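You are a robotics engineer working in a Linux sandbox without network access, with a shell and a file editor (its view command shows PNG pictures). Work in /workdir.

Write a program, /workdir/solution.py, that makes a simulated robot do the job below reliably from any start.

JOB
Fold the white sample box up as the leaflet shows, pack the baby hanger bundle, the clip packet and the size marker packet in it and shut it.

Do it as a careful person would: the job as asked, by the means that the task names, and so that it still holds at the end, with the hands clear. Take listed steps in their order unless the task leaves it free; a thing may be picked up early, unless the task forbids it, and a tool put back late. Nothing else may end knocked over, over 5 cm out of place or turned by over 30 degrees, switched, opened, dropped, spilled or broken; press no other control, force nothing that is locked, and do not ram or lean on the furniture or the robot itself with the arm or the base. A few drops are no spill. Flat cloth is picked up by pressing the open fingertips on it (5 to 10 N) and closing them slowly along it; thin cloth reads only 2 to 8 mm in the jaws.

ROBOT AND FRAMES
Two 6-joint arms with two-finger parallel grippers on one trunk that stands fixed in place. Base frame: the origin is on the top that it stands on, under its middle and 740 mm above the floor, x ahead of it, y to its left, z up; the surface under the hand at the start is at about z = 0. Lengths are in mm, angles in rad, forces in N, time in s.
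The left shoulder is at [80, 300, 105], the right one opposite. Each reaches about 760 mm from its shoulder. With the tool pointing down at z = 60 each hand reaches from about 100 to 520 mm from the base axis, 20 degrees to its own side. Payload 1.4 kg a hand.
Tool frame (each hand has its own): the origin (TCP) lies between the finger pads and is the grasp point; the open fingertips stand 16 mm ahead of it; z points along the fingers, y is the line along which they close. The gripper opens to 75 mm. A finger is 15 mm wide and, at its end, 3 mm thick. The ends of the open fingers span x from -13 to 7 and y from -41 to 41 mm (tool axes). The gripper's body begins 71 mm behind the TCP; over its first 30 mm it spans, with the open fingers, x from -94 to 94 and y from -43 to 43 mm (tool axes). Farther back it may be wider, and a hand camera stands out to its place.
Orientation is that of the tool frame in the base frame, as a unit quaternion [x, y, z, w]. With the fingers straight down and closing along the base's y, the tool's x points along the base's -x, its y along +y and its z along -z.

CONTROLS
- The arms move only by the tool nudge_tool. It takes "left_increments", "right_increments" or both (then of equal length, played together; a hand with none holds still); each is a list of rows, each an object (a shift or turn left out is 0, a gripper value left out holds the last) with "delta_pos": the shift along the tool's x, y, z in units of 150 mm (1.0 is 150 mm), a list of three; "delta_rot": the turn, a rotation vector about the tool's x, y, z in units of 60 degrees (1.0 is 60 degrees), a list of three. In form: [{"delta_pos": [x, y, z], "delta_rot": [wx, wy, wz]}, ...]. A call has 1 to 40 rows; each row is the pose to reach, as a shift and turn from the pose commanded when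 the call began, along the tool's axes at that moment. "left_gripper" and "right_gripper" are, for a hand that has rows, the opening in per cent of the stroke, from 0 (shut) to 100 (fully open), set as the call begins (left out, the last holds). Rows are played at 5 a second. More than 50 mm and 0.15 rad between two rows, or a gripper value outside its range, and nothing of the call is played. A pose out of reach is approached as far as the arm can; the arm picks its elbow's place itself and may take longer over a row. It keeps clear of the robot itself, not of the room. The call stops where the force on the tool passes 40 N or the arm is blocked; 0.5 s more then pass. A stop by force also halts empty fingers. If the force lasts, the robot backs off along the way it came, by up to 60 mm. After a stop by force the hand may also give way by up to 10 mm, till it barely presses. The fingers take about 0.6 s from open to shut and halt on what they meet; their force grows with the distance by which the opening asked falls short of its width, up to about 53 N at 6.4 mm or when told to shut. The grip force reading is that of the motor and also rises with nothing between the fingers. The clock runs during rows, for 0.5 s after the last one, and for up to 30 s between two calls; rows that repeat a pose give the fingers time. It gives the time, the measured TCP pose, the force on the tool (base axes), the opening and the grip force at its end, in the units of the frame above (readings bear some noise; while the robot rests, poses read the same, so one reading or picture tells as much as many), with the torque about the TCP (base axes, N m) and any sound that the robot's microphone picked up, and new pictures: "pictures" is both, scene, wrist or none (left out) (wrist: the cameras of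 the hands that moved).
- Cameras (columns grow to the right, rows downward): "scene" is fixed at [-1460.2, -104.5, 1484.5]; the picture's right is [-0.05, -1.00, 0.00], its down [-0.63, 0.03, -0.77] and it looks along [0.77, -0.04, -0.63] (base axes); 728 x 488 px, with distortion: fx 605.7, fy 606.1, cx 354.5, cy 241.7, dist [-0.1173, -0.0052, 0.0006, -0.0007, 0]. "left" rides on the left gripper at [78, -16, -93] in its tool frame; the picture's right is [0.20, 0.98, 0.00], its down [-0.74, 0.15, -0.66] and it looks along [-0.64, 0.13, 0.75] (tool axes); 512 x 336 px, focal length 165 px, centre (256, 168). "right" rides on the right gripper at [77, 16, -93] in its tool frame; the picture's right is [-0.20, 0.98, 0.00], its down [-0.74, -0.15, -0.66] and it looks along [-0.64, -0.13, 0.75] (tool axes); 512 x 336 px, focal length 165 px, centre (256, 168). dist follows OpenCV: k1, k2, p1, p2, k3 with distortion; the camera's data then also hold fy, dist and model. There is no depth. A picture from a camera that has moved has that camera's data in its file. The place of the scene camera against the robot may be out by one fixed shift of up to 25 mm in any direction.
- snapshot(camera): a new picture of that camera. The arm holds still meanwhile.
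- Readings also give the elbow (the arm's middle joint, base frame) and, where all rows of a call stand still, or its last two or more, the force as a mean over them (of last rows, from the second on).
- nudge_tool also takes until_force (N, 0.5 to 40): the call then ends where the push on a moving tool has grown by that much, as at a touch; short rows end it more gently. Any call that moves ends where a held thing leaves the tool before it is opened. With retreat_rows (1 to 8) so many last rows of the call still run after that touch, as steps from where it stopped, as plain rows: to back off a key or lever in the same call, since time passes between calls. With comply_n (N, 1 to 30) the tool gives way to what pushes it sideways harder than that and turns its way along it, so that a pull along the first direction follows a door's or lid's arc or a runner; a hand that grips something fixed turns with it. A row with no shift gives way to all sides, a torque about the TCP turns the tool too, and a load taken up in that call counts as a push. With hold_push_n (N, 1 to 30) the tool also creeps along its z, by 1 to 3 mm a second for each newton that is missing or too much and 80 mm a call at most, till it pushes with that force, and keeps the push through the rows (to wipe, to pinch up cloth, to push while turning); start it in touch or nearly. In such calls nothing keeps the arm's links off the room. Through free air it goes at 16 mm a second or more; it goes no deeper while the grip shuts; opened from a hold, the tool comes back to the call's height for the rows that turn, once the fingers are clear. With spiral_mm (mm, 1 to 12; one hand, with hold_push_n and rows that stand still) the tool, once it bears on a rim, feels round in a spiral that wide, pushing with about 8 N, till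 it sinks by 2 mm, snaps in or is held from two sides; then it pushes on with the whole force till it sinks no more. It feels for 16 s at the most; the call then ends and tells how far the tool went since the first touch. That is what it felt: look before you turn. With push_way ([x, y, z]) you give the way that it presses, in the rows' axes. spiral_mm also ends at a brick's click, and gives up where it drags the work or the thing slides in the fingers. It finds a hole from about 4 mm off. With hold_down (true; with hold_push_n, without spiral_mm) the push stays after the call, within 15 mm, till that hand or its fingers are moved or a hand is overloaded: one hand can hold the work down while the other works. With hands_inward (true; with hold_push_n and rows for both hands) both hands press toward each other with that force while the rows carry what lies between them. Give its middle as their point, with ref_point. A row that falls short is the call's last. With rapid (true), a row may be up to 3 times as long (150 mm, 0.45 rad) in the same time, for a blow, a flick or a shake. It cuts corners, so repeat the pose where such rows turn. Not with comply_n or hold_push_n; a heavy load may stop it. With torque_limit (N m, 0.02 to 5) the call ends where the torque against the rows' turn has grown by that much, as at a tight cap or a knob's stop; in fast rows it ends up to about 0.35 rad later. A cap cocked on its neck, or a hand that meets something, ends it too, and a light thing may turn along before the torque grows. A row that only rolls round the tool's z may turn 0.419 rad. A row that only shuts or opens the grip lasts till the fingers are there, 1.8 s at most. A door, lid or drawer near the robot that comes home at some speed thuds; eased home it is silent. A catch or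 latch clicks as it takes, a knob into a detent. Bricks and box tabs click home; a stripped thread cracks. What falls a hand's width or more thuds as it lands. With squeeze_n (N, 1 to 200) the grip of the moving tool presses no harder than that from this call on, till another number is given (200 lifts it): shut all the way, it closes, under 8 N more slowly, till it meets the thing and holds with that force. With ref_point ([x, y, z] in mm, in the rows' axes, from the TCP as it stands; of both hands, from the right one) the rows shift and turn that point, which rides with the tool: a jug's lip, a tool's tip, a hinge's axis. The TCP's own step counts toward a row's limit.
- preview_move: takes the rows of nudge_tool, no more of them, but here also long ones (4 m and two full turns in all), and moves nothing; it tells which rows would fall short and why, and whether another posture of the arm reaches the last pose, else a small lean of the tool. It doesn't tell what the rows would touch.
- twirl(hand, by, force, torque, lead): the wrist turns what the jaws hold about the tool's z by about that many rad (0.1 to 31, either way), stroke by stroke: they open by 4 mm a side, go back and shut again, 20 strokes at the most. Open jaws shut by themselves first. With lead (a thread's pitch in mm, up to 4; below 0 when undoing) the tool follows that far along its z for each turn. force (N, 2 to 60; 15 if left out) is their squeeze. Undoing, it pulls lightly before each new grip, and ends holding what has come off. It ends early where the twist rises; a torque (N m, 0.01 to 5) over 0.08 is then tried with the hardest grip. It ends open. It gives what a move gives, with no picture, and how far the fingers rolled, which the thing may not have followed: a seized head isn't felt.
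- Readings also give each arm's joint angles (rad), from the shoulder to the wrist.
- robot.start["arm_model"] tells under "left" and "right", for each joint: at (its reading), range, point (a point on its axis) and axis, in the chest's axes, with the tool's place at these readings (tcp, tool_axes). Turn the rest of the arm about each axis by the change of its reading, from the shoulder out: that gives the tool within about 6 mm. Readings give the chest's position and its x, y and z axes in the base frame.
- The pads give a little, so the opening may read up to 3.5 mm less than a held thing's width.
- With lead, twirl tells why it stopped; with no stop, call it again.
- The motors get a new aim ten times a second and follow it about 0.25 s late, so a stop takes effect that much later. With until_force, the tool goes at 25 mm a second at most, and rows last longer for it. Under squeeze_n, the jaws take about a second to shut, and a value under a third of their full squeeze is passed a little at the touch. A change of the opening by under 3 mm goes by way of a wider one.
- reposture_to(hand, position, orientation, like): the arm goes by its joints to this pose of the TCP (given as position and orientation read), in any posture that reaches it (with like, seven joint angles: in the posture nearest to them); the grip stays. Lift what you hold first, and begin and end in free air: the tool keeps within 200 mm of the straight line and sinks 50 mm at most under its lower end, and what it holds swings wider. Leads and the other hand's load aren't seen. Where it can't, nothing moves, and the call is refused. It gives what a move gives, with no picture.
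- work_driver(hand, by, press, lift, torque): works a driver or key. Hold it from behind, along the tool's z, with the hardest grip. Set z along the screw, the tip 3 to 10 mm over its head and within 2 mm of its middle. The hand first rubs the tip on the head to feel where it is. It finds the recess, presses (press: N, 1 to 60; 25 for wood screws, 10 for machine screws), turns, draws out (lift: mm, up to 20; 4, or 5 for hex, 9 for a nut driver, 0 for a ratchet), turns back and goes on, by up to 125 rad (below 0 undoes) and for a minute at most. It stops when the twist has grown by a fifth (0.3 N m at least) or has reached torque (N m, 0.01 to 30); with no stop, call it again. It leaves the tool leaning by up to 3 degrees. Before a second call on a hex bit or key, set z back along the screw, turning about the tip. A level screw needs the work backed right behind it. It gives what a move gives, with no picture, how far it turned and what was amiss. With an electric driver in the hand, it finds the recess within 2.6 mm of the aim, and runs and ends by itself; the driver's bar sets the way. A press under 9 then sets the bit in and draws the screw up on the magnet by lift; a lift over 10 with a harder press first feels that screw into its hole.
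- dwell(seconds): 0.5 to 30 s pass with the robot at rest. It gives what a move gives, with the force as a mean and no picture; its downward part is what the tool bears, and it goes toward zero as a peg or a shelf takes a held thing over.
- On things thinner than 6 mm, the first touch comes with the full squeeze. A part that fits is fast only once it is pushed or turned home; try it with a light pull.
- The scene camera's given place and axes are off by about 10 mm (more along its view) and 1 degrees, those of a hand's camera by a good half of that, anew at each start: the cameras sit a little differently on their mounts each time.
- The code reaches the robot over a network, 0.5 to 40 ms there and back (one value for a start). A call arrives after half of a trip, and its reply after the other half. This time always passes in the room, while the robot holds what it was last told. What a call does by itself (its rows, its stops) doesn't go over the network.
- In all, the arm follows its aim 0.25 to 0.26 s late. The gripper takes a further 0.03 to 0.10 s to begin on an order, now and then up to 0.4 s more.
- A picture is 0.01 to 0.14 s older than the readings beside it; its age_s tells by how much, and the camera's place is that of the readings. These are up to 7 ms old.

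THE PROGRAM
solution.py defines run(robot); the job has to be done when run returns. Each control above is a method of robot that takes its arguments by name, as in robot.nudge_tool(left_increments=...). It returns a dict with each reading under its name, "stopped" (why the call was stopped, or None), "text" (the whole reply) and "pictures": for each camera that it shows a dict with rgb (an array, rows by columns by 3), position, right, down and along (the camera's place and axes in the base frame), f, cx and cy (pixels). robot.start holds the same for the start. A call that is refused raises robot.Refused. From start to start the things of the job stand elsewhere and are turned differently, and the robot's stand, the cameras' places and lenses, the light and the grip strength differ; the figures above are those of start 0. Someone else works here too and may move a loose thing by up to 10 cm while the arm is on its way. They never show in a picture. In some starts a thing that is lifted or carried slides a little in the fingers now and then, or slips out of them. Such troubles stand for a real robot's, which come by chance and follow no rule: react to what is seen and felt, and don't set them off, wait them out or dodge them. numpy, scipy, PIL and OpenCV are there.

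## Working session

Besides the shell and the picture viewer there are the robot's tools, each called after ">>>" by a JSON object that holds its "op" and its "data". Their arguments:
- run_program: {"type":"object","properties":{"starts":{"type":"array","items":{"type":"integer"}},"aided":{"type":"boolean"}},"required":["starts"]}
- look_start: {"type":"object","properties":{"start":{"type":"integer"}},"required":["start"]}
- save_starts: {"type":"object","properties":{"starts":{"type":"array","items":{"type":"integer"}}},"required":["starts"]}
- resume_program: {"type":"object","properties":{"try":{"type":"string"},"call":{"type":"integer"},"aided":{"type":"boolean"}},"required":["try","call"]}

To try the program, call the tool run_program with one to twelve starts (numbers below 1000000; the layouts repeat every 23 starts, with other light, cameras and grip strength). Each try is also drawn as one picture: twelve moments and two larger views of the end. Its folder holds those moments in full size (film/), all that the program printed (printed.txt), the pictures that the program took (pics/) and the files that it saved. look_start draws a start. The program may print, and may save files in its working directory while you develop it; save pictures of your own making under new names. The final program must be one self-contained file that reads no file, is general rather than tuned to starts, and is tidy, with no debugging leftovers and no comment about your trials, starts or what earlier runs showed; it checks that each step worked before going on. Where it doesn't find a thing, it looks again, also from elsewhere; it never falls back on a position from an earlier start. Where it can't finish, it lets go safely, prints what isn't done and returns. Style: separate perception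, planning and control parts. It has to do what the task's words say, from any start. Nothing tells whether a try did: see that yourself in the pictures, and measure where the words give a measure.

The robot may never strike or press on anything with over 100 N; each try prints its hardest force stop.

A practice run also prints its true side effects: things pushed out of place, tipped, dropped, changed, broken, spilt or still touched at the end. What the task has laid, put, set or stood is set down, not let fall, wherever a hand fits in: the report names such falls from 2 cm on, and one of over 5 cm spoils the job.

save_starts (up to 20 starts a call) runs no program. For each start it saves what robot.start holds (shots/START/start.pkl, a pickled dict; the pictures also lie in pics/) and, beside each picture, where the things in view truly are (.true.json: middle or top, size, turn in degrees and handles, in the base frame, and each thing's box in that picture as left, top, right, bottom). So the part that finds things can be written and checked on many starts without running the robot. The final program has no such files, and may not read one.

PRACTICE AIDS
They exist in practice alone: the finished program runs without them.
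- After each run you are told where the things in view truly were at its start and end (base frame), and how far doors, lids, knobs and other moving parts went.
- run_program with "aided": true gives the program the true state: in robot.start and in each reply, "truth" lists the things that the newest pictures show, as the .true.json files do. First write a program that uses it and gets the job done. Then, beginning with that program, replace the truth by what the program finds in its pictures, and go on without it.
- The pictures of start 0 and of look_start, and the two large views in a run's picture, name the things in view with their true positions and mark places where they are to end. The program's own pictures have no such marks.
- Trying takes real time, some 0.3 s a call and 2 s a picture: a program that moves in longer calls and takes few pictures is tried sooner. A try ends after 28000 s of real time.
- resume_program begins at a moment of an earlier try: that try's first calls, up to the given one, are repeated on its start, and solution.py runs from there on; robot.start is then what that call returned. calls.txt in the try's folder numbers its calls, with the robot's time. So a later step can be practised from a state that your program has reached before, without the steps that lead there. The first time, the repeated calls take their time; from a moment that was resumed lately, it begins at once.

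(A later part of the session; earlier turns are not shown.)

```bash
cd /workdir && sed -n 288,315p src/c_planning.py; cat src/d_control.py; cat exp/dbg.py
```

```text
def choose_place(world, box, wanted, actions, without=()):
    """Where the box should lie for some actions: where it lies if that will do, else near the wanted place."""
    choices = actions(box.moved(np.eye(4)))

    def cost(place):
        room = box_room(world, box, place, without)
        return sum(choice.best(world, place, alone=True)[0] for choice in choices) + max(0.0, 25 - room) / 5

    steps = [shift(x=20), shift(x=-20), shift(y=25), shift(y=-25), turn(Z, 7), turn(Z, -7)]
    best, least = wanted, cost(wanted)
    for _ in range(4):
        if least < 1.0:
            break
        costs = [cost(best @ step) + 0.3 for step in steps]
        if min(costs) >= least:
            break
        best, least = best @ steps[np.argmin(costs)], min(costs) - 0.3
    return box.place if cost(box.place) < least + 1.0 else best


def box_route(world, box, goal, without=()):
    """Places along which the box can slide to a goal without meeting anything, bent aside if need be."""
    start, routes = box.place, []
    turning = wrap(yaw_of(goal) - yaw_of(start))
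    shares = np.linspace(0, 1, int(max(gap(start, goal)[0] / 50, abs(turning) / 12)) + 3)
    enough = min(12.0, box_room(world, box, start, without), box_room(world, box, goal, without))
    for change in [turning] + [turning - 360 * np.sign(turning)] * int(abs(turning) > 120):
        for bend in (0, -20, 20, -40, 40, -60, 60):

# ======================================================================================
# Control
# ======================================================================================

FRICTION_BAND = np.radians([0.35, 0.9, 0.95, 0.85, 0.75, 0.75])
ROW_SHIFT, ROW_TURN, ROWS_A_SECOND, ROWS_A_CALL = 45.0, 8.0, 5, 40


class Arm:
    """One arm, commanded in true poses: joint offsets, friction and give are made up for."""

    def __init__(self, hand):
        self.hand = hand
        self.offsets = np.zeros(6)
        self.lead = np.zeros(6)
        self.give = np.zeros(6)
        self.read = self.goal = self.command = None
        self.opening = self.force = None

    def update(self, reply):
        hand = self.hand
        read = pose(Rotation.from_quat(reply[hand + '_orientation']).as_matrix(), reply[hand + '_position'])
        self.read = joints_for(hand, read)
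        self.opening = reply[hand + '_grip_width']
        self.force = np.array(reply[hand + '_ft_force'])
        if self.command is None:
            self.restart()

    def restart(self):
        """Take the present pose as the commanded one."""
        self.goal, self.command = self.read.copy(), tool_pose(self.hand, self.read)
        self.lead, self.give = np.zeros(6), np.zeros(6)

    @property
    def joints(self):
        return self.read + self.offsets

    @property
    def tool(self):
        return tool_pose(self.hand, self.joints)

    @property
    def aim(self):
        return tool_pose(self.hand, self.goal + self.offsets)

    def line(self, poses, speed=120.0, spin=35.0):
        """Joint angles, one set a row, along straight lines through the poses."""
        rows, last = [], self.aim
        for T in poses:
            distance, angle = gap(last, T)
            count = max(1, int(np.ceil(ROWS_A_SECOND * max(distance / speed, angle / spin) - 1e-6)))
            rows += [between(last, T, (k + 1) / count) for k in range(count)]
            last = T
        path = joints_for(self.hand, rows)
        if np.isnan(path).any():
            raise Failure(f'the {self.hand} hand cannot reach where it is needed')
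        return list(path)

    def commands(self, path, push):
        """Commanded poses for a joint path; push is the force (and its tool point) at its end."""
        rows, give = [], self.give
        for k, q in enumerate(path):
            wanted = np.zeros(6)
            if push is not None:
                wanted = joint_give(self.hand, q, push)
            share = min(1.0, (k + 1) / min(3, len(path)))
            self.give = wanted * share + give * (1 - share)
            self.lead = np.clip(self.lead + 3 * (q - self.offsets - self.goal), -FRICTION_BAND, FRICTION_BAND)
            self.goal = q - self.offsets
            T = tool_pose(self.hand, np.clip(self.goal + self.lead + self.give, JOINT_LOW, JOINT_HIGH))
            last = rows[-1] if rows else self.command
            distance, angle = gap(last, T)
            count = int(max(distance / ROW_SHIFT, angle / ROW_TURN)) + 1
            rows += [between(last, T, (i + 1) / count) for i in range(count)]
        return rows


class Rig:
    """Both arms and the cameras."""

    def __init__(self, robot):
        self.robot = robot
        self.arms = {hand: Arm(hand) for hand in HANDS}
        self.take(robot.start if 'left_position' in robot.start else robot.dwell(seconds=0.5))

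    def take(self, reply):
        self.reply = reply
        for arm in self.arms.values():
            arm.update(reply)
        return reply

    def play(self, hand, path, opening=None, push=None, hold=0, pictures=None, **options):
        """Run one arm along a joint path. Gives the reason if it was stopped."""
        arm = self.arms[hand]
        rows = arm.commands(path, push)
        rows += rows[-1:] * hold
        if opening is not None:
            options[hand + '_gripper'] = float(np.clip(100 * opening / STROKE, 0, 100))
        for first in range(0, len(rows), ROWS_A_CALL):
            part = rows[first:first + ROWS_A_CALL]
            steps = [inverse(arm.command) @ T for T in part]
            options[hand + '_increments'] = [
                {'delta_pos': (T[:3, 3] / 150).tolist(),
                 'delta_rot': (np.degrees(rotation_vector(T[:3, :3])) / 60).tolist()} for T in steps]
            if pictures and first + ROWS_A_CALL >= len(rows):
                options['pictures'] = pictures
            reply = self.take(self.robot.nudge_tool(**options))
            stopped = reply['stopped']
            if stopped:
                arm.restart()
                return stopped
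            arm.command = part[-1]
        return None

    def move(self, hand, poses, speed=120.0, spin=35.0, **options):
        poses = [poses] if isinstance(poses, np.ndarray) else poses
        return self.play(hand, self.arms[hand].line(poses, speed, spin), **options)

    def grip(self, hand, opening, hold=2, **options):
        arm = self.arms[hand]
        return self.play(hand, [arm.goal + arm.offsets], opening, hold=hold, **options)


    def follow(self, hand, target, force, point=FINGERTIP, ways=(X, Y, Z), limit=30.0, **options):
        """Move to a pose against a load. Gives the force that would have made the tool point arrive."""
        arm, ways = self.arms[hand], np.array(ways)
        self.move(hand, target, push=(force, point), **options)
        miss = apply(arm.aim, point) - apply(arm.tool, point)
        force = force + ways.T @ np.linalg.solve(ways @ compliance(hand, arm.joints, point) @ ways.T, ways @ miss)
        return force * min(1.0, limit / max(np.linalg.norm(force), 1e-6))
import pickle,copy
np.set_printoptions(suppress=True,precision=1,linewidth=200)
DQ={12:{'right':[-0.2,-1.4,2.2,-2.6,-0.9,2.9],'left':[0]*6}}
def I(v): return '['+' '.join(str(int(round(x))) for x in v)+']'
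def NM(t): return t['name'].replace('white sample box','').replace('lid flap','tuck').strip() or 'box'
class Dbg(Rig):
    th={};log=[];n=-1
    def take(s,r):
        if r.get('truth'): s.th={NM(t):t for t in r['truth']}|({} if 0 else {k:v for k,v in s.th.items() if k not in [NM(t) for t in r['truth']]})
        s.n+=1
        for l in r.get('text','').split('\n'):
            if 'sound' in l or 'heard' in l or 'click' in l: print('  SOUND',l[:150])
        if r.get('stopped'):
            print('  STOP',r['stopped'][:90]);s.stops=s.__dict__.get('stops',0)+1
            if s.stops>s.__dict__.get('maxstops',0): Rig.take(s,r);s.tell('stop',s.__dict__.get('lasth','right'));raise Failure('stop')
        for k in r:
            if 'out of reach' in k: print('  SHORT',r[k][:160])
        return Rig.take(s,r)
    def calib(s,k=12):
        for h in HANDS: s.arms[h].offsets=np.radians(DQ[k][h])
    def snap(s,cam):
        r=s.robot.snapshot(camera=cam);s.n+=1
        if r.get('truth'): s.th=s.th|{NM(t):t for t in r['truth']}
        return r['pictures'][cam]
    def box(s,**kw):
        b=s.th['box'];return Box(flat_pose(*b['centre'][:2],b['yaw']),{n:t['now'] for n,t in s.th.items() if 'now' in t}|kw)
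    def tell(s,tag,h='right',F=None):
        a=s.arms[h];T=a.tool;b=s.th['box'];Bi=inverse(s.box().place if F is None else F);R=Bi[:3,:3]
        ang=' '.join(''.join(w[0] for w in n.split())+f"={t['now']:.0f}" for n,t in s.th.items() if 'now' in t and abs(t['now']-s.__dict__.setdefault('shown',{}).get(n,0))>1.0)
        s.shown.update({n:t['now'] for n,t in s.th.items() if 'now' in t and abs(t['now']-s.shown.get(n,0))>1.0})
        bs=f"{I(b['centre'])}{b['yaw']:.0f}"+(f" t{b['tilt']}" if b['tilt'] else '')
        print(f"{s.n} {tag} tip{I(apply(Bi@T,FINGERTIP))} e{I(R@(T[:3,3]-a.aim[:3,3]))}{gap(T,a.aim)[1]:.0f}d F{I(R@a.force)} M{I(100*R@s.reply[h+'_moment'])} g{a.opening:.1f}/{s.reply[h+'_grip_force']:.0f} {bs if bs!=s.__dict__.get('bs') else ''} {ang}");s.bs=bs
        s.log.append(dict(n=s.n,arms=copy.deepcopy({k:v.__dict__ for k,v in s.arms.items()}),tag=tag,h=h,q=a.joints,qc=joints_for(h,a.command)+a.offsets,goal=a.goal+a.offsets,F=a.force,M=s.reply[h+'_moment'],th=s.th,g=a.opening));pickle.dump(s.log,open('log.pkl','wb'))
    def wait(s,t): s.take(s.robot.dwell(seconds=t))
    def resync(s,h):
        for d in (1,-1,1,-1):
            r=s.robot.nudge_tool(**{h+'_increments':[{'delta_pos':[0,0,-d*12/150],'delta_rot':[0,0,0]}]},until_force=0.5);s.n+=1;Rig.take(s,r)
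            if r['stopped']: break
        s.arms[h].restart()
    def play(s,h,*a,**k): s.lasth=h;return Rig.play(s,h,*a,**k)
def run(robot):
    try: main(robot)
    except Failure as e:
        import traceback;print("FAIL",e,[(f.name,f.lineno) for f in traceback.extract_tb(e.__traceback__)][2:])
```

```bash
cd /workdir && cat exp/lib.py
```

```text
class Style:
    def __init__(s,along,lean,flip): s.along,s.lean,s.flip=along,lean,flip
    def __repr__(s): return f'(s{s.along} l{s.lean} f{s.flip})'
    def tool(s,frame,y,z,tilt=0,opening=0):
        """inner fingertip's pad at (y,z) of a crease frame, tool tilted inward"""
        return frame@shift(s.along,y,z)@turn(X,tilt)@shift(y=opening/2)@turn(Y,s.lean)@turn(Z,180*s.flip)@DOWN@shift(*-FINGERTIP)
    def inner(s,opening): return FINGERTIP+(0,(1 if s.flip else -1)*opening/2,0)
    def holding(s,crease,angle,r,lead=0): return s.tool(crease@turn(X,angle-90),-1.5,r,lead,3)
class Job(Dbg):
    def setup(s,k=12,prev=None,at=-1):
        if prev: s.th={NM(t):t for t in pickle.load(open(f'/workdir/runs/{prev}/log.pkl','rb'))[at]['th'].values()}|s.th
        s.calib(k);s.snap('scene');s.w=World();s.see()
        if 'leaflet' in s.th: L=s.th['leaflet'];s.w.leaflet=flat_pose(*L['centre'][:2],L['yaw'])
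    def resume(s,prev,call,at=None):
        L=pickle.load(open(f'/workdir/runs/{prev}/log.pkl','rb'))
        if at is None: at=max(i for i,l in enumerate(L) if l['n']==call)
        s.n=call;s.setup(int(prev.split('start')[1]),prev,at);l=L[at]
        for h,a in s.arms.items():
            if 'arms' in l:
                for k in ('lead','give','goal','command'): setattr(a,k,l['arms'][h][k])
            else:
                m=[x for x in L[:at+1] if x['h']==h and x['tag'] not in ('left',)]
                if not m: continue
                m=m[-1];a.goal=m['goal']-a.offsets;a.command=tool_pose(h,m['qc']-a.offsets);a.give=m['qc']-m['goal']
    def see(s): s.w.box=s.box();return s.w.box
    def other(s,h):
        o=s.arms[other_hand(h)];c,r=arm_spheres(o.hand,o.joints,o.opening);return np.c_[c,r]
    def rate(s,h,keys,other=True):
        q=joints_for(h,[k[0] for k in keys]);m=joint_margin(q).min()
        if m<0: return 1000-m,m,-99,-99
        o=s.other(h) if other else None
        c=np.array([s.w.clearance(h,qq,k[1],k[2],k[3] if len(k)>3 else (),o) for qq,k in zip(q,keys)])
        qc=np.array([qq-s.arms[h].offsets+(joint_give(h,qq,k[4]) if len(k)>4 else 0) for qq,k in zip(q,keys)])
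        m=joint_margin(qc);own=self_clearance(h,qc)
        cost=sum((np.maximum(0,1-v/w)**2+5*(v<0)).sum() for v,w in ((m-1,12),(own,20),(c,20)))
        s.detail=f'm{I(m)} c{I(c)} own{I(own)}';return cost,m.min(),c.min(),own.min()
    def choose(s,h,styles,keys,other=True,pen=lambda st:abs(st.lean)*.01+abs(st.along)*.002):
        R=[(s.rate(h,keys(st),other),st) for st in styles];r,st=min(R,key=lambda a:a[0][0]+pen(a[1]))
        print('  choose',h,st,'cost %.1f margin %.0f clear %.0f own %.0f'%r)
        if r[0]>4:
            for r2,s2 in sorted(R,key=lambda a:a[0][0])[:s.__dict__.get('nshow',1)]: s.detail='';s.rate(h,keys(s2),other);print('    ',s2,s.detail)
        return st
    def travel(s,h,T,opening=None,**kw):
        a=s.arms[h];q=joints_for(h,T) if T.ndim==2 else T
        if np.abs(a.read-a.goal).max()>np.radians(2.5): print('  resync',np.degrees(a.read-a.goal));a.restart()
        s.play(h,list(free_path(s.w,h,a.goal+a.offsets,q,max(a.opening,opening or 0),s.other(h))),opening,**kw)
    def lift_flap(s,h,name,st,C,L,inset=9,tops=(66,55,55,55,55),creep=0,S=9,S2=22):
        A=s.arms[h];tip=st.inner;P=(-Z*28,tip(L))
        s.travel(h,shift(z=18)@st.tool(C,-inset,1.5,-3,75),75,squeeze_n=200)
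        s.move(h,st.tool(C,-inset,1.5,-3,75),speed=50)
        for k,top in enumerate(tops):
            t0=-3 if k==0 else 1
            s.grip(h,75,push=(-Z*22,tip(75)),hold=0)
            s.move(h,st.tool(C,0,1.5,t0,L if k==0 else L*.85),opening=0,push=P,squeeze_n=S,hold=6);s.tell('pinch',h);w=A.opening+2
            t=t0
            if k==0:
                w0=A.opening
                for t in (8,18,30): s.move(h,st.tool(C,0,1.5,t,w),spin=25,push=P,opening=w0-3.5,squeeze_n=S2);s.tell('lift',h)
                if A.opening<w0-3: raise Failure('slip')
                s.grip(h,0,push=P,squeeze_n=13,hold=0)
            while t<top and w>15:
                t=min(top,t+(35 if k==0 else 14));s.move(h,st.tool(C,0,1.5,t,w),spin=25,push=P,squeeze_n=14);s.tell('roll',h);w=A.opening+2
            if w<=15: return t
            if creep: s.wait(creep);s.tell('creep',h)
            s.grip(h,75,squeeze_n=200,hold=2)
            s.move(h,[st.tool(C,-inset+1,5,top-10,75),st.tool(C,-inset+1,5,20,75),st.tool(C,-inset+1,5,1,75),st.tool(C,-inset+1,1.5,1,75)],spin=35);s.tell('unroll',h)
        raise Failure('lift')
    def pin(s,h,points,force=20):
        b=s.w.box;base=ARM_BASE[h]
        def T(o):
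            p=apply(b.place,(*o[0],3));a=np.degrees(np.arctan2(p[1]-base[1],p[0]-base[0]))
            return shift(*p)@turn(Z,a)@turn(Y,-o[1])@turn(Z,o[2])@DOWN@shift(*-FINGERTIP)
        o=s.choose(h,list(itertools.product(points,(0,15,30,45),(0,))),lambda o:[(T(o),0,b),(shift(z=30)@T(o),0,b)],pen=lambda o:o[1]*.005+points.index(o[0])*.05)
        s.travel(h,shift(z=30)@T(o),0,squeeze_n=200);s.move(h,T(o),speed=50);s.grip(h,0,push=(-Z*force,FINGERTIP),hold=1);s.tell('pin',h)
    def fold_flap(s,h,name,over,alongs=(-55,-30,0,30,55),r=24,hold=4):
        b=s.see();C=b.crease(name);L=PANELS[name].length;ig=[name]
        keys=lambda st:[(shift(z=18)@st.tool(C,-9,1.5,-3,75),75,b,ig),(st.tool(C,-9,1.5,-3,75),75,b,ig,(-Z*22,st.inner(75))),(st.tool(C,0,1.5,66,L),L,b,ig,(-Z*22,st.inner(L))),(st.holding(C,72,r),30,b,ig),(st.holding(C,over,r,4),3,b.folded({name:over}),ig),(st.holding(C,80,L+25),20,b,ig)]
        st=s.choose(h,[Style(a,l,f) for a in alongs for l in (-30,-15,0,15,30) for f in (0,1)],keys)
        s.lift_flap(h,name,st,C,L)
        s.move(h,st.tool(C,0,1.5,32,3),spin=25,push=(-Z*15,FINGERTIP),hold=1);s.tell('deep',h)
        s.move(h,st.tool(C,0,1.5,-12,3),spin=35,push=(-Z*5,FINGERTIP));s.tell('back',h)
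        C=s.see().crease(name)
        s.grip(h,30,squeeze_n=200,hold=1);s.move(h,st.holding(C,73,r),speed=60);s.tell('up',h);s.grip(h,0,hold=3);s.tell('regrip',h)
        s.move(h,[st.holding(C,t,r,4*(t-73)/(over-73)) for t in np.linspace(73,over,6)[1:]],spin=25,hold=hold,push=(-Z*3,FINGERTIP));s.tell('over',h)
        rest=.69*over-14
        s.move(h,[st.holding(C,t,r) for t in np.linspace(over,rest,4)[1:]],spin=35);s.tell('rest',h)
        return st,C,rest
    def carry(s,h,place,speed=70):
        A=s.arms[h];b=s.see();G=inverse(b.place)@A.aim
        s.move(h,[between(b.place,place,k/4)@G for k in range(1,5)],speed=speed,spin=20,hold=1);s.tell('carried',h)
        if type(s.robot).__name__=='Fake': s.th['box'].update(centre=list(place[:3,3]),yaw=yaw_of(place))
    def let_go(s,h,by=55,opening=20):
        s.grip(h,opening,hold=1);s.move(h,s.arms[h].aim@shift(z=-by));s.tell('out',h);s.see()
def uv(u,v,yaw): return turn(Z,-43)@flat_pose(u,v,yaw+43)
def fold_ear(s,h,name,now=0,hold=10,top=148):
    b=s.see();C=b.crease(name);up=np.sign(C[2,0]);ig=[name,PANELS[name].parent]
    def T(o,ang,depth=30,twist=0):
        st=Style(up*(27-depth),o[0]*up,o[1]);r=30 if st.holding(C,ang,30)[:3,0]@b.panel(name,ang)[:3,1]<0 else 46
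        return st.holding(C,ang,r,twist)
    keys=lambda o:[(T(o,now,-12,o[2]),40,b,ig),(T(o,now,30,o[2]),40,b,ig),(T(o,(now+o[2]+o[3])/2),3,b,ig),(T(o,o[3]+2),3,b,ig),(T(o,.63*o[3]-10,-12),20,b,ig)]
    o=s.choose(h,list(itertools.product((60,75,90,105,120),(0,1),(0,12,24),(top,125,110,95,80,65))),keys,pen=lambda o:abs(o[0]-90)*.02+o[2]*.02+(top-o[3])*.02+(o[3]<top))
    s.travel(h,T(o,now,-12,o[2]),40+o[2]);s.move(h,T(o,now,30,o[2]),speed=60);s.tell('at',h);s.move(h,T(o,now+o[2]),opening=0,hold=3);s.tell('grip',h)
    s.move(h,[T(o,a) for a in np.linspace(now+o[2],o[3]+2,8)[1:]],spin=35,hold=hold if o[3]==top else 1);s.tell('over',h)
    rest=.63*o[3]-10
    s.move(h,[T(o,a) for a in np.linspace(o[3],max(rest,now+o[2]),4)[1:]],spin=35);s.grip(h,20,hold=1);s.move(h,T(o,max(rest,now+o[2]),-12));s.tell('out',h);s.see()
    return o[3]==top
Job.fold_ear=fold_ear

def prebend(s,h):
    b=s.see();C=b.crease('wall top')@shift(y=-1);L=64;ig=['inner wall','wall top'];A=s.arms[h]
    keys=lambda st:[(shift(z=18)@st.tool(C,-6,1.5,-3,75),75,b,ig),(st.tool(C,-6,1.5,-3,75),75,b,ig,(-Z*22,st.inner(75)))]+[(st.tool(C,0,1.5,t,L),L,b,ig,(-Z*22,st.inner(L))) for t in (35,45,55,62)]+[(st.holding(C,92,58),30,b,ig)]
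    st=s.choose(h,[Style(a,l,f) for a in range(-40,41,10) for l in (-10,0,10) for f in (0,1)],keys)
    t=s.lift_flap(h,'inner wall',st,C,L,4,(60,60,55,55,55),6)
    s.move(h,st.tool(C,0,1.5,28,3),spin=25,push=(-Z*15,FINGERTIP),hold=15);s.tell('deep',h)
    s.move(h,st.tool(C,0,1.5,-4,3),spin=35,push=(-Z*5,FINGERTIP));s.tell('back',h)
    s.grip(h,70,squeeze_n=200,hold=1);s.move(h,st.holding(C,92,66));s.tell('out',h)
def front_wall(s,h,r=24):
    b=s.see();ig=['inner wall','wall top','front wall'];A=s.arms[h];c0,c2,c3=[b.angles[n] for n in ig[::-1]]
    def held(st,c1,a,r=r):
        bb=b.folded({'front wall':c1});return st.holding(bb.crease('wall top'),a-c1,r+7)
    a0=c0+c2+c3;plan=[(c,a0+(142-a0)*k/5) for k,c in enumerate(np.linspace(c0,90,6)[1:],1)]
    keys=lambda st:[(held(st,c0,a0,62),50,b,ig),(held(st,c0,a0),50,b,ig)]+[(held(st,c,a),3,b,ig) for c,a in plan]+[(held(st,48,112,62),20,b,ig)]
    st=s.choose(h,[Style(a,l,f) for a in range(-40,41,10) for l in (-10,0,10) for f in (0,1)],keys)
    s.travel(h,held(st,c0,a0,62),60);s.move(h,held(st,c0,a0),speed=60);s.tell('at',h);s.grip(h,0,hold=3);s.tell('grip',h);F=np.zeros(3)
    for c,a in plan:
        F=s.follow(h,held(st,c,a),F,speed=50,spin=25,limit=6);s.tell('up',h);print('   F',b.place[:3,:3].T@F)
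    s.grip(h,0,push=(F,FINGERTIP),hold=30);s.tell('held',h)
    s.move(h,[held(st,68,126),held(st,48,112)],speed=50);s.tell('rest',h);s.grip(h,24,hold=1);s.move(h,held(st,48,112,62));s.tell('out',h)
    return st
Job.prebend=prebend
def roll_over(s,h,op=50):
    b=s.see();C=b.crease('front wall');A=s.arms[h];ig=['inner wall','wall top','front wall']
    def T(o,c1,c2,c3,d,k,off=1.5):
        P=b.folded({'front wall':c1,'wall top':c2,'inner wall':c3}).panel('inner wall');p=apply(inverse(C)@P,(0,d,-off))
        return o[0].tool(C,p[1]+3*max(0,sind(c1+c2+c3)),p[2],o[1]*k,op)
    c1,c2,c3=(b.angles['front wall'],b.angles['wall top'],b.angles['inner wall'])
    plan=[(c,c2+4*k,c3+k/2,11+k,k/5) for k,c in enumerate(np.linspace(c1,90,6)[1:],1)]+[(90,82,8,19,1),(90,94,12,22,1),(90,100,20,25,1)]
    keys=lambda o:[(T(o,c1,c2,c3,11,0,18),op,b,ig)]+[(T(o,*p),op,b,ig) for p in plan]+[(o[0].tool(C,-8.5,22,0,10),10,b,ig)]
    o=s.choose(h,[(Style(a,l,f),t) for a in (0,) for l in (-10,0,10) for f in (0,1) for t in (-15,-10,-5)],keys,pen=lambda o:abs(o[0].lean)*.02+o[1]*.1);st=o[0]
    s.travel(h,T(o,c1,c2,c3,11,0,18),op);s.tell('at',h);F=np.zeros(3)
    for p in plan:
        F=s.follow(h,T(o,*p),F,st.inner(op),speed=50,hold=1,limit=14);s.tell('push',h);print('   F',b.place[:3,:3].T@F)
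    for w,z,k in ((33,42,.8),(29,33,.6),(24,24,.4),(18,18,.2),(10,16,0)):
        F=s.follow(h,st.tool(C,1.5-w,z,o[1]*k,w),F,st.inner(w),speed=25,opening=w if w>10 else 0,hold=2 if w>10 else 10,limit=16);s.tell('pinch',h);print('   F',b.place[:3,:3].T@F)
    s.grip(h,30);s.tell('open',h)
Job.front_wall=front_wall;Job.roll_over=roll_over
def break_front(s,h,top=50,L=63):
    b=s.see();C=b.crease('front wall');ig=['inner wall','wall top','front wall'];A=s.arms[h]
    keys=lambda st:[(st.tool(C,30,70,0,75),75,b,ig),(st.tool(C,-2,6,0,75),75,b,ig),(st.tool(C,-3,1.5,0,75),75,b,ig,(-Z*22,st.inner(75)))]+[(st.tool(C,-3,1.5,t,L),L,b,ig,(-Z*22,st.inner(L))) for t in (top*.6,top*.8,top)]
    st=s.choose(h,[Style(a,l,f) for a in range(-40,41,10) for l in (-10,0,10) for f in (0,1)],keys)
    P=(-Z*22,st.inner(L))
    s.travel(h,st.tool(C,30,70,0,75),75,squeeze_n=200)
    s.move(h,[st.tool(C,28,25,0,75),st.tool(C,5,10,0,75)],speed=60,push=(b.place[:3,1]*1.5,FINGERTIP));s.tell('in',h)
    s.move(h,st.tool(C,-7,1.5,0,75),speed=40,push=(b.place[:3,1]*2,FINGERTIP));s.tell('at',h)
    s.grip(h,75,push=(-Z*22,st.inner(75)),hold=0);s.tell('press',h)
    s.move(h,st.tool(C,-3,1.5,0,L),opening=0,push=P,squeeze_n=16,hold=6);s.tell('pinch',h)
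    for t in (top*.4,top*.7,top):
        s.move(h,st.tool(C,-3,1.5,t,A.opening+2),spin=25,push=P);s.tell('roll',h)
    s.wait(6);s.tell('creep',h)
    s.move(h,st.tool(C,-3,1.5,22,A.opening+2),spin=35,push=(-Z*8,st.inner(L)));s.tell('back',h)
    s.grip(h,75,squeeze_n=200,hold=2);s.move(h,[st.tool(C,5,12,10,75),st.tool(C,22,90,5,75)]);s.tell('out',h)
Job.break_front=break_front
WALLS={'left side':3,'right side':3,'front wall':10}
def wall_tool(b,name,st,r=34):
    if name=='front wall': return st.tool(b.crease(name),-8.3,r,0,10)
    return st.holding(b.crease(name),b.angles[name],r)
def shove(s,h,place,extra=None,walls=('left side','right side'),release=True):
    b=s.see();S=[(n,Style(a,l,f)) for n in walls for a in (-55,-25,0,25,55) for l in (-45,-30,-15,0,15,30,45) for f in (0,1)]
    def keys(o):
        n,st=o;ig=[n,'inner wall','wall top','left front ear','right front ear'] if n=='front wall' else [n]
        K=[(wall_tool(b,n,st,75),30,b,ig)]+[(wall_tool(bb,n,st),30,bb,ig) for bb in (b.moved(between(b.place,place,k)) for k in (0,.5,1))]+[(wall_tool(b.moved(place),n,st,75),30,b.moved(place),ig)]
        return K+(extra(n,st,ig) if extra else [])
    n,st=s.choose(h,S,keys,pen=lambda o:abs(o[1].lean)*.01)
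    s.travel(h,wall_tool(b,n,st,80),36,squeeze_n=200);s.move(h,wall_tool(b,n,st),speed=60);s.grip(h,0,hold=3);s.tell('grip',h)
    s.carry(h,place)
    if release: s.grip(h,24,hold=1);s.move(h,wall_tool(s.see(),n,st,80));s.tell('out',h);s.see()
    return n,st
Job.shove=shove
def fold_wing(s,h,name,over=162,r=34,tilt=46):
    b=s.see();C=b.crease(name);L=PANELS[name].length;ig=[name]
    def planted(st,a,g):
        y,z=r*cosd(a)+1.5*sind(a),r*sind(a)-1.5*cosd(a);return st.tool(C,y-g*cosd(tilt),z-g*sind(tilt),tilt,g)
    G=(r*sind(over)-1.5*cosd(over)-1.5)/sind(tilt)-3
    keys=lambda st:[(shift(z=18)@st.tool(C,-9,1.5,-3,75),75,b,ig),(st.tool(C,-9,1.5,-3,75),75,b,ig,(-Z*22,st.inner(75))),(st.tool(C,0,1.5,60,L),L,b,ig,(-Z*22,st.inner(L))),(st.holding(C,72,r),30,b,ig),(planted(st,over,G),G,b,ig),(st.holding(C,90,L+25),20,b,ig)]
    st=s.choose(h,[Style(a,l,f) for a in (-25,0,25) for l in (-30,-15,0,15,30) for f in (0,1)],keys)
    s.lift_flap(h,name,st,C,L,tops=(60,55,55,55,55))
    s.move(h,st.tool(C,0,1.5,32,3),spin=25,push=(-Z*15,FINGERTIP),hold=1);s.tell('deep',h)
    s.move(h,st.tool(C,0,1.5,-12,3),spin=35,push=(-Z*5,FINGERTIP));s.tell('back',h)
    C=s.see().crease(name)
    s.grip(h,30,squeeze_n=200,hold=1);s.move(h,st.holding(C,73,r),speed=60);s.tell('up',h);s.grip(h,0,hold=3);s.tell('regrip',h)
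    s.move(h,[st.holding(C,t,r) for t in np.linspace(73,90+tilt,5)[1:]],spin=25,push=(-Z*3,FINGERTIP));s.tell('over',h)
    s.move(h,planted(st,over,G),opening=G,speed=25,push=(-Z*9,FINGERTIP),hold=3);s.tell('plant',h);s.wait(6);s.tell('held',h)
    s.move(h,[st.holding(C,t,r) for t in (135,115,95)],spin=35);s.tell('rest',h);s.grip(h,24,hold=1);s.move(h,st.holding(C,92,L+25));s.tell('out',h);s.see()
Job.fold_wing=fold_wing
def fold_tuck(s,h,name='tuck'):
    b=s.see();C=b.crease(name);L=PANELS[name].length;ig=[name]
    keys=lambda st:[(shift(z=18)@st.tool(C,-9,1.5,-3,75),75,b,ig),(st.tool(C,-9,1.5,-3,75),75,b,ig,(-Z*22,st.inner(75))),(st.tool(C,0,1.5,60,L),L,b,ig,(-Z*22,st.inner(L))),(st.holding(C,90,L+25),20,b,ig)]
    st=s.choose(h,[Style(a,l,f) for a in (-60,-30,0,30,60) for l in (-30,-15,0,15,30) for f in (0,1)],keys)
    s.lift_flap(h,name,st,C,L,tops=(60,45,35,35,35))
    s.move(h,st.tool(C,0,1.5,18,3),spin=25,push=(-Z*15,FINGERTIP),hold=1);s.tell('deep',h)
    s.move(h,st.tool(C,0,1.5,-12,3),spin=35,push=(-Z*5,FINGERTIP));s.tell('back',h)
    s.grip(h,60,squeeze_n=200,hold=1);s.move(h,st.holding(C,90,L+25));s.tell('out',h);s.see()
Job.fold_tuck=fold_tuck
def stroke(s,h,name,st,top,S=12,inset=5,P=26):
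    b=s.see();C=b.crease(name);L=PANELS[name].length;A=s.arms[h];now=b.angles[name];flat=now<6
    op=min(75,L*cosd(now)+inset+(9 if flat else 14));t0=-5 if flat else -1;w=L*cosd(now)+inset
    T=lambda t,w,z=1.5:st.tool(C,-inset,z,t,w)
    s.travel(h,shift(z=15+L*sind(now))@T(t0,op),op,squeeze_n=200);s.move(h,T(t0,op),speed=50)
    s.grip(h,op,push=(-Z*P,st.inner(op)),hold=0);push=(-Z*P,st.inner(w))
    s.move(h,[T(t0,w),T(t0,w)]+[T(t,w) for t in np.linspace(t0,3,8)],opening=0,squeeze_n=S,push=push);s.tell('pinch',h);t=3
    while t<top and A.opening>12:
        t=min(top,t+15);s.move(h,T(t,A.opening+2),spin=25,push=push);s.tell('roll',h)
    if A.opening>12: s.wait(2)
    s.move(h,T(max(t-50,0) if A.opening>12 else -12,A.opening+2),spin=35,push=(-Z*6,FINGERTIP));s.tell('back',h)
    s.grip(h,min(75,A.opening+24),squeeze_n=200,hold=2);s.move(h,st.tool(C,-inset-3,L+12,0,A.opening));s.tell('out',h)
Job.stroke=stroke
def raise_flap(s,h,name,goal,tops,alongs,extra=lambda st:[]):
    b=s.see();C=b.crease(name);L=PANELS[name].length;ig=[name]
    keys=lambda st:[(st.tool(C,-5,1.5,-5,70),70,b,ig,(-Z*22,st.inner(75))),(st.tool(C,-5,1.5,tops[0],L),L,b,ig,(-Z*22,st.inner(L))),(st.holding(C,90,L+25),20,b,ig)]+extra(st)
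    st=s.choose(h,[Style(a,l,f) for a in alongs for l in (-30,-15,0,15,30) for f in (0,1)],keys)
    for k in range(4):
        now=s.see().angles[name]
        if now>=goal: return st
        s.stroke(h,name,st,tops[now>15])
    raise Failure('flap')
Job.raise_flap=raise_flap
def fold_wing(s,h,name,over=162,r=34,tilt=46):
    b=s.see();C=b.crease(name);L=PANELS[name].length;ig=[name]
    def planted(st,a,g):
        y,z=r*cosd(a)+1.5*sind(a),r*sind(a)-1.5*cosd(a);return st.tool(C,y-g*cosd(tilt),z-g*sind(tilt),tilt,g)
    G=(r*sind(over)-1.5*cosd(over)-1.5)/sind(tilt)-3
    st=s.raise_flap(h,name,48,(60,55),(-25,0,25),lambda st:[(planted(st,over,G),G,b,ig),(st.holding(C,70,r),30,b,ig)])
    b=s.see();C=b.crease(name);now=b.angles[name];a=max(now+8,70)
    s.travel(h,st.holding(C,a,L+22),44);s.move(h,st.holding(C,a,r),speed=60);s.tell('up',h);s.grip(h,0,hold=3);s.tell('regrip',h)
    s.move(h,[st.holding(C,t,r) for t in np.linspace(a,90+tilt,5)[1:]],spin=25,push=(-Z*3,FINGERTIP));s.tell('over',h)
    s.move(h,planted(st,over,G),opening=G,speed=25,push=(-Z*9,FINGERTIP),hold=3);s.tell('plant',h);s.wait(6);s.tell('held',h)
    s.move(h,[st.holding(C,t,r) for t in (135,115,95)],spin=35);s.tell('rest',h);s.grip(h,24,hold=1);s.move(h,st.holding(C,92,L+25));s.tell('out',h);s.see()
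Job.fold_wing=fold_wing
def stroke(s,h,name,st,top,S=12,inset=5,P=22):
    b=s.see();C=b.crease(name);L=PANELS[name].length;A=s.arms[h];now=b.angles[name];flat=now<6
    op=min(75,L*cosd(now)+inset+(9 if flat else 14));t0=-2.3 if flat else 0;w=L*cosd(now)+inset
    T=lambda t,w,z=1.5:st.tool(C,-inset,z,t,w)
    s.travel(h,shift(z=15+L*sind(now))@T(t0,op),op,squeeze_n=200);s.move(h,T(t0,op),speed=50)
    for k in range(5):
        s.move(h,T(t0,op),push=(-Z*P,st.inner(op)),hold=1)
        F=C[:3,:3].T@A.force;M=C[:3,:3].T@s.reply[h+'_moment']*1000;cop=(M[0]-16*F[1])/F[2]/(op/2+1.5);print('   t0 %.1f cop %.2f Fz %.0f'%(t0,cop,F[2]))
        if not flat or -.8<cop<-.3: break
        t0+=np.clip(1.1*(cop+.55),-.8,1.2)-.3*(cop<-.8)
    push=(-Z*P,st.inner(w))
    s.move(h,T(t0,w),opening=0,squeeze_n=S,push=push,hold=4);s.tell('pinch',h);t=t0
    while t<top and A.opening>12:
        t=min(top,t+(10 if t<5 else 25));s.move(h,T(t,A.opening+2),spin=25,push=push);s.tell('roll',h)
    if A.opening>12: s.wait(2)
    s.move(h,T(max(t-50,0) if A.opening>12 else -12,A.opening+2),spin=35,push=(-Z*6,FINGERTIP));s.tell('back',h)
    s.grip(h,min(75,A.opening+24),squeeze_n=200,hold=2);s.move(h,st.tool(C,-inset-3,L+12,0,A.opening));s.tell('out',h)
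Job.stroke=stroke
def stroke(s,h,name,st,top,S=20,P=23):
    b=s.see();C=b.crease(name);L=PANELS[name].length;A=s.arms[h];now=b.angles[name];flat=now<6
    op=min(75,L*cosd(now)+(14 if flat else 20));t=-3.7 if flat else 0;w=L*cosd(now)
    T=lambda t,w,y=0,z=1.5:st.tool(C,y,z,t,w)
    s.travel(h,shift(z=15+L*sind(now))@T(t,op,-5),op,squeeze_n=200);s.move(h,T(t,op,-5),speed=50)
    for k in range(4):
        s.move(h,T(t,op,-5),push=(-Z*14,st.inner(op)),hold=1)
        F=C[:3,:3].T@A.force;M=C[:3,:3].T@s.reply[h+'_moment']*1000;cop=(M[0]-16*F[1])/F[2]/(op/2+1.5);print('   t0 %.1f cop %.2f Fz %.0f'%(t,cop,F[2]))
        if not flat or cop>-.6: break
        t-=.9
    push=(-Z*P,st.inner(w))
    if now<15:
        s.move(h,T(t,w),opening=w-5.5,squeeze_n=S,push=(-Z*14,st.inner(w)),hold=4);s.tell('pinch',h)
        s.move(h,[T(t,w)]*2+[T(2,w),T(8,w),T(20,w)],spin=25,push=push);s.tell('lift',h);t=20
    else: s.move(h,T(t,w-8),opening=0,squeeze_n=S,push=push,hold=4);s.tell('pinch',h)
    while t<top and A.opening>12:
        t=min(top,t+20);s.move(h,T(t,A.opening+2),spin=25,push=push,opening=0);s.tell('roll',h)
    if A.opening>12: s.wait(2)
    else: t=-12;s.move(h,T(t,3),spin=35,push=(-Z*6,FINGERTIP));s.tell('back',h)
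    op=min(75,A.opening+24)
    s.move(h,T(t,op,-3,5),opening=op,squeeze_n=200,hold=1);s.move(h,[T(t*.7,op,-5,25),T(0,op,-8,L+12)]);s.tell('out',h)
Job.stroke=stroke
def stroke(s,h,name,st,top,S=17,P=21):
    b=s.see();C=b.crease(name);L=PANELS[name].length;A=s.arms[h];now=b.angles[name];flat=now<6
    op=min(75,L*cosd(now)+(12 if flat else 20));t=-2.7 if flat else 0;w=L*cosd(now)
    T=lambda t,w,y=-3,z=1.5:st.tool(C,y,z,t,w);last=0
    s.travel(h,shift(z=15+L*sind(now))@T(t,op),op,squeeze_n=200);s.move(h,T(t,op),speed=50)
    for k in range(6):
        s.move(h,T(t,op),push=(-Z*P,st.inner(op)),hold=1)
        F=C[:3,:3].T@A.force;M=C[:3,:3].T@s.reply[h+'_moment']*1000;cop=(M[0]-16*F[1])/F[2]/(op/2+1.5);print('   t0 %.1f cop %.2f Fz %.0f'%(t,cop,F[2]))
        if not flat or -.7<cop<.55 or last*cop<0: break
        t+=.7*np.sign(cop);last=cop
    push=(-Z*P,st.inner(w))
    s.move(h,T(t,w+2 if now<15 else w-8),opening=0,squeeze_n=S,push=push,hold=4);s.tell('pinch',h)
    if now<15: s.move(h,[T(2,w+2),T(8,w+2),T(20,w+2)],spin=25,push=push);s.tell('lift',h);t=20
    while t<top and A.opening>12:
        t=min(top,t+20);s.move(h,T(t,A.opening+2,-1),spin=25,push=push,opening=0);s.tell('roll',h)
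    if A.opening>12: s.wait(2)
    else: t=-12;s.move(h,T(t,3),spin=35,push=(-Z*6,FINGERTIP));s.tell('back',h)
    op=min(75,A.opening+24)
    s.move(h,T(t,op,-3,5),opening=op,squeeze_n=200,hold=1);s.move(h,[T(t*.7,op,-5,25),T(0,op,-8,L+12)]);s.tell('out',h)
Job.stroke=stroke
def tilted(b,a): return Box(b.place@turn(X,-a,(0,91.5,1.5)),b.angles|{'back wall':a})
def pointing(place,p,pitch,yaw,roll):
    return pose(place[:3,:3],p)@turn(Z,yaw)@turn(X,pitch-90)@turn(Z,roll-90)@DOWN@shift(*-FINGERTIP)
def lid_state(b,a): return b.folded({'back wall':min(a,90),'lid':max(a-90,0)})
def push_lid(s):
    b=s.see();a0=b.angles['back wall'];h='left';A=s.arms[h];P=b.place
    def T(o,a,off=1.5):
        x,yaw,roll,s0,s1,p0,p1=o;k=np.clip((a-a0)/(160-a0),0,1);bb=lid_state(b,a)
        return pointing(P,apply(bb.panel('lid'),(x,np.interp(a,(a0,90),(s0,s1)),-off)),p0+(p1-p0)*k**1.5,yaw,roll)
    keys=lambda o:[(T(o,a0,22),0,b)]+[(T(o,a),0,lid_state(b,a),['lid','tuck']) for a in (a0,50,70,90,115,140,157)]
    o=s.choose(h,[(x,y,r,s0,s1,p0,p1) for x in (0,30) for y in (0,-10) for r in (-90,90) for s0,s1 in ((130,130),(110,110),(140,115)) for p0 in (0,8) for p1 in (20,30)],keys,pen=lambda o:o[0]*.005+(o[3]!=o[4])*.3)
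    s.travel(h,T(o,a0,22),0,squeeze_n=200);s.tell('behind',h);F=np.zeros(3)
    def go(angles,F):
        for a in angles:
            n=lid_state(b,a).panel('lid')[:3,2]
            F=s.follow(h,T(o,a),n*np.dot(F,n),ways=(n,),speed=90,limit=5,hold=1);s.tell(f'lid{a}',h);print('    F',P[:3,:3].T@F)
        return F
    F=go((a0+5,50,65,80,92,104,116),F);s.snap('scene')
    R=s.arms['right'];s.grip('right',30,hold=1);s.move('right',[R.aim@shift(z=-38),shift(*(-P[:3,1]*90))@R.aim@shift(z=-45)]);s.tell('away')
    F=go((128,140,150,157),F);s.snap('scene')
NOSE=np.array([7.,0,8])
def both(s,moves,hold=1):
    rows={h:s.arms[h].commands(p,push) for h,(p,push) in moves.items()};n=max(map(len,rows.values()))+hold;o={}
    for h,r in rows.items():
        r+=r[-1:]*(n-len(r));steps=[inverse(s.arms[h].command)@T for T in r]
        o[h+'_increments']=[{'delta_pos':(T[:3,3]/150).tolist(),'delta_rot':(np.degrees(rotation_vector(T[:3,:3]))/60).tolist()} for T in steps]
    s.take(s.robot.nudge_tool(**o))
    for h,r in rows.items(): s.arms[h].command=r[-1]
def best(s,h,options,keys):
    c,o,det=Plans(h,options,keys).best(s.w);print('  best',h,o,'%.1f'%c,'m',I(det[0]),'c',I(det[1]));return o
def close_a(s):
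    b=s.see();a0=b.angles['back wall'];P=b.place;L,R=s.arms['left'],s.arms['right']
    ig=['front wall','inner wall','wall top','left front ear','right front ear']
    st=best(s,'right',[Style(a,l,f) for a in (-60,-30,0,30) for l in (-45,-30,-15,0,15,30,45) for f in (0,1)],lambda st:[(wall_tool(b,'front wall',st),10,lid_state(b,a),ig) for a in (a0,60,90,118)]+[(shift(*-30*P[:3,1])@wall_tool(b,'front wall',st,72),30,lid_state(b,118),ig)])
    s.travel('right',wall_tool(b,'front wall',st,80),36,squeeze_n=200);s.move('right',wall_tool(b,'front wall',st),speed=60);s.grip('right',0,hold=5,squeeze_n=25);s.tell('grip')
    b=s.see();P=b.place
    def TL(o,a,off=1.5):
        x,yaw,roll,p0,p1=o;k=np.clip((a-a0)/(135-a0),0,1)
        return pointing(P,apply(lid_state(b,a).panel('tuck'),(x,18,-off)),p0+(p1-p0)*k,yaw,roll)
    h='left';o=best(s,h,list(itertools.product((20,35),(0,-15),(-100,-70,70,100),(15,30,45),(30,40,50))),lambda o:[(TL(o,a0,22),0,b)]+[(TL(o,a),0,lid_state(b,a)) for a in (a0,60,90,118,135)])
    s.travel(h,TL(o,a0,22),0,squeeze_n=200);s.tell('behind',h);F=np.zeros(3)
    def go(angles,F):
        for a in angles:
            n=lid_state(b,a).panel('tuck')[:3,2]
            F=s.follow(h,TL(o,a),n*np.dot(F,n),ways=(n,),speed=90,limit=5,hold=1);s.tell(f'lid{a}',h);print('    F',P[:3,:3].T@F)
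        return F
    F=go((a0+5,50,65,80,92,104,112,118),F)
    s.grip('right',30,hold=1,squeeze_n=200);s.move('right',[wall_tool(b,'front wall',st,72),shift(*(-P[:3,1]*110))@wall_tool(b,'front wall',st,72)]);s.tell('away')
    F=go((127,135),F);s.snap('scene');s.tell('a')
    if type(s.robot).__name__=='Fake': s.th['back wall']['now']=90;s.th['lid']['now']=45
def close_b(s):
    b=s.see();P=b.place;L,R=s.arms['left'],s.arms['right'];a1=b.angles['back wall']+b.angles['lid'];t0=b.angles['tuck'];h='right';Rm=P[:3,:3]
    def TR(o,a,th,tilt,off=1.5,dy=0):
        x,l,r=o[:3];return pose(Rm,apply(lid_state(b,a).folded({'tuck':th}).panel('tuck'),(x,32,-off))+Rm[:,1]*dy)@turn(X,tilt)@turn(Y,l)@turn(Z,r-90)@DOWN@shift(*-NOSE)
    o=best(s,h,list(itertools.product((-50,-35),(-30,-20,-10,0),(-30,0,30),(-10,-25),(12,))),lambda o:[(TR(o,a1,t0,o[3],20),0,lid_state(b,a1)),(TR(o,a1,t0,o[3]),0,lid_state(b,a1)),(TR(o,158,t0,0),0,lid_state(b,158)),(TR(o,158,110,o[4]),0,lid_state(b,158),['tuck','lid'],(Rm[:,1]*7,NOSE)),(TR(o,170,104,o[4]),0,lid_state(b,170),['tuck','lid'],(Rm[:,1]*7,NOSE))])
    s.travel(h,TR(o,a1,t0,o[3],22),0);s.tell('above');n=b.panel('tuck')[:3,2]
    F=s.follow(h,TR(o,a1+3,t0,o[3]),n*1.5,NOSE,ways=(n,),speed=50,limit=4,hold=1);s.tell('on')
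    s.move('left',shift(*(Z*22+Rm[:,1]*25))@L.aim);s.tell('off','left');s.w.box=lid_state(b,a1+3)
    ol=best(s,'left',list(itertools.product((-15,),(58,65),(0,),(0,))),lambda o:[(pointing(P,apply(P,(o[0],y,40)),*o[1:]),70,s.w.box) for y in (125,105)])
    SL=lambda y:pointing(P,apply(P,(ol[0],y,40)),*ol[1:])
    s.travel('left',SL(125),70);s.move('left',SL(96),speed=50,hold=1);s.tell('stop','left')
    for a in (148,158):
        n=lid_state(b,a).panel('tuck')[:3,2]
        F=s.follow(h,TR(o,a,t0,o[3]*(158-a)/23),-Z*abs(F[2]),NOSE,ways=(Z,),speed=60,limit=4,hold=1);s.tell(f'a{a}');print('    F',Rm.T@F)
    ways=np.array([Rm[:,1],Z])
    for a,th,tilt in ((158,72,4),(158,86,8),(158,100,12),(158,112,12),(158,112,12),(164,108,12),(170,104,12)):
        dy=(apply(inverse(P)@L.tool,FINGERTIP)[1]-96)
        path=R.line([TR(o,a,th,tilt,dy=dy)],40,25);path+=path[-1:]*(3-len(path))
        both(s,{'right':(path,(F,NOSE)),'left':([L.goal+L.offsets]*3,(-Rm[:,1]*max(0,F@Rm[:,1]-1),FINGERTIP))})
        dy=(apply(inverse(P)@L.tool,FINGERTIP)[1]-96);miss=apply(TR(o,a,th,tilt,dy=dy),NOSE)-apply(R.tool,NOSE)
        F=F+ways.T@np.linalg.solve(ways@compliance(h,R.joints,NOSE)@ways.T,ways@miss);s.tell(f'a{a} t{th}');print('    F',Rm.T@F,'dy %.1f'%dy)
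    s.snap('scene');s.tell('b')
```

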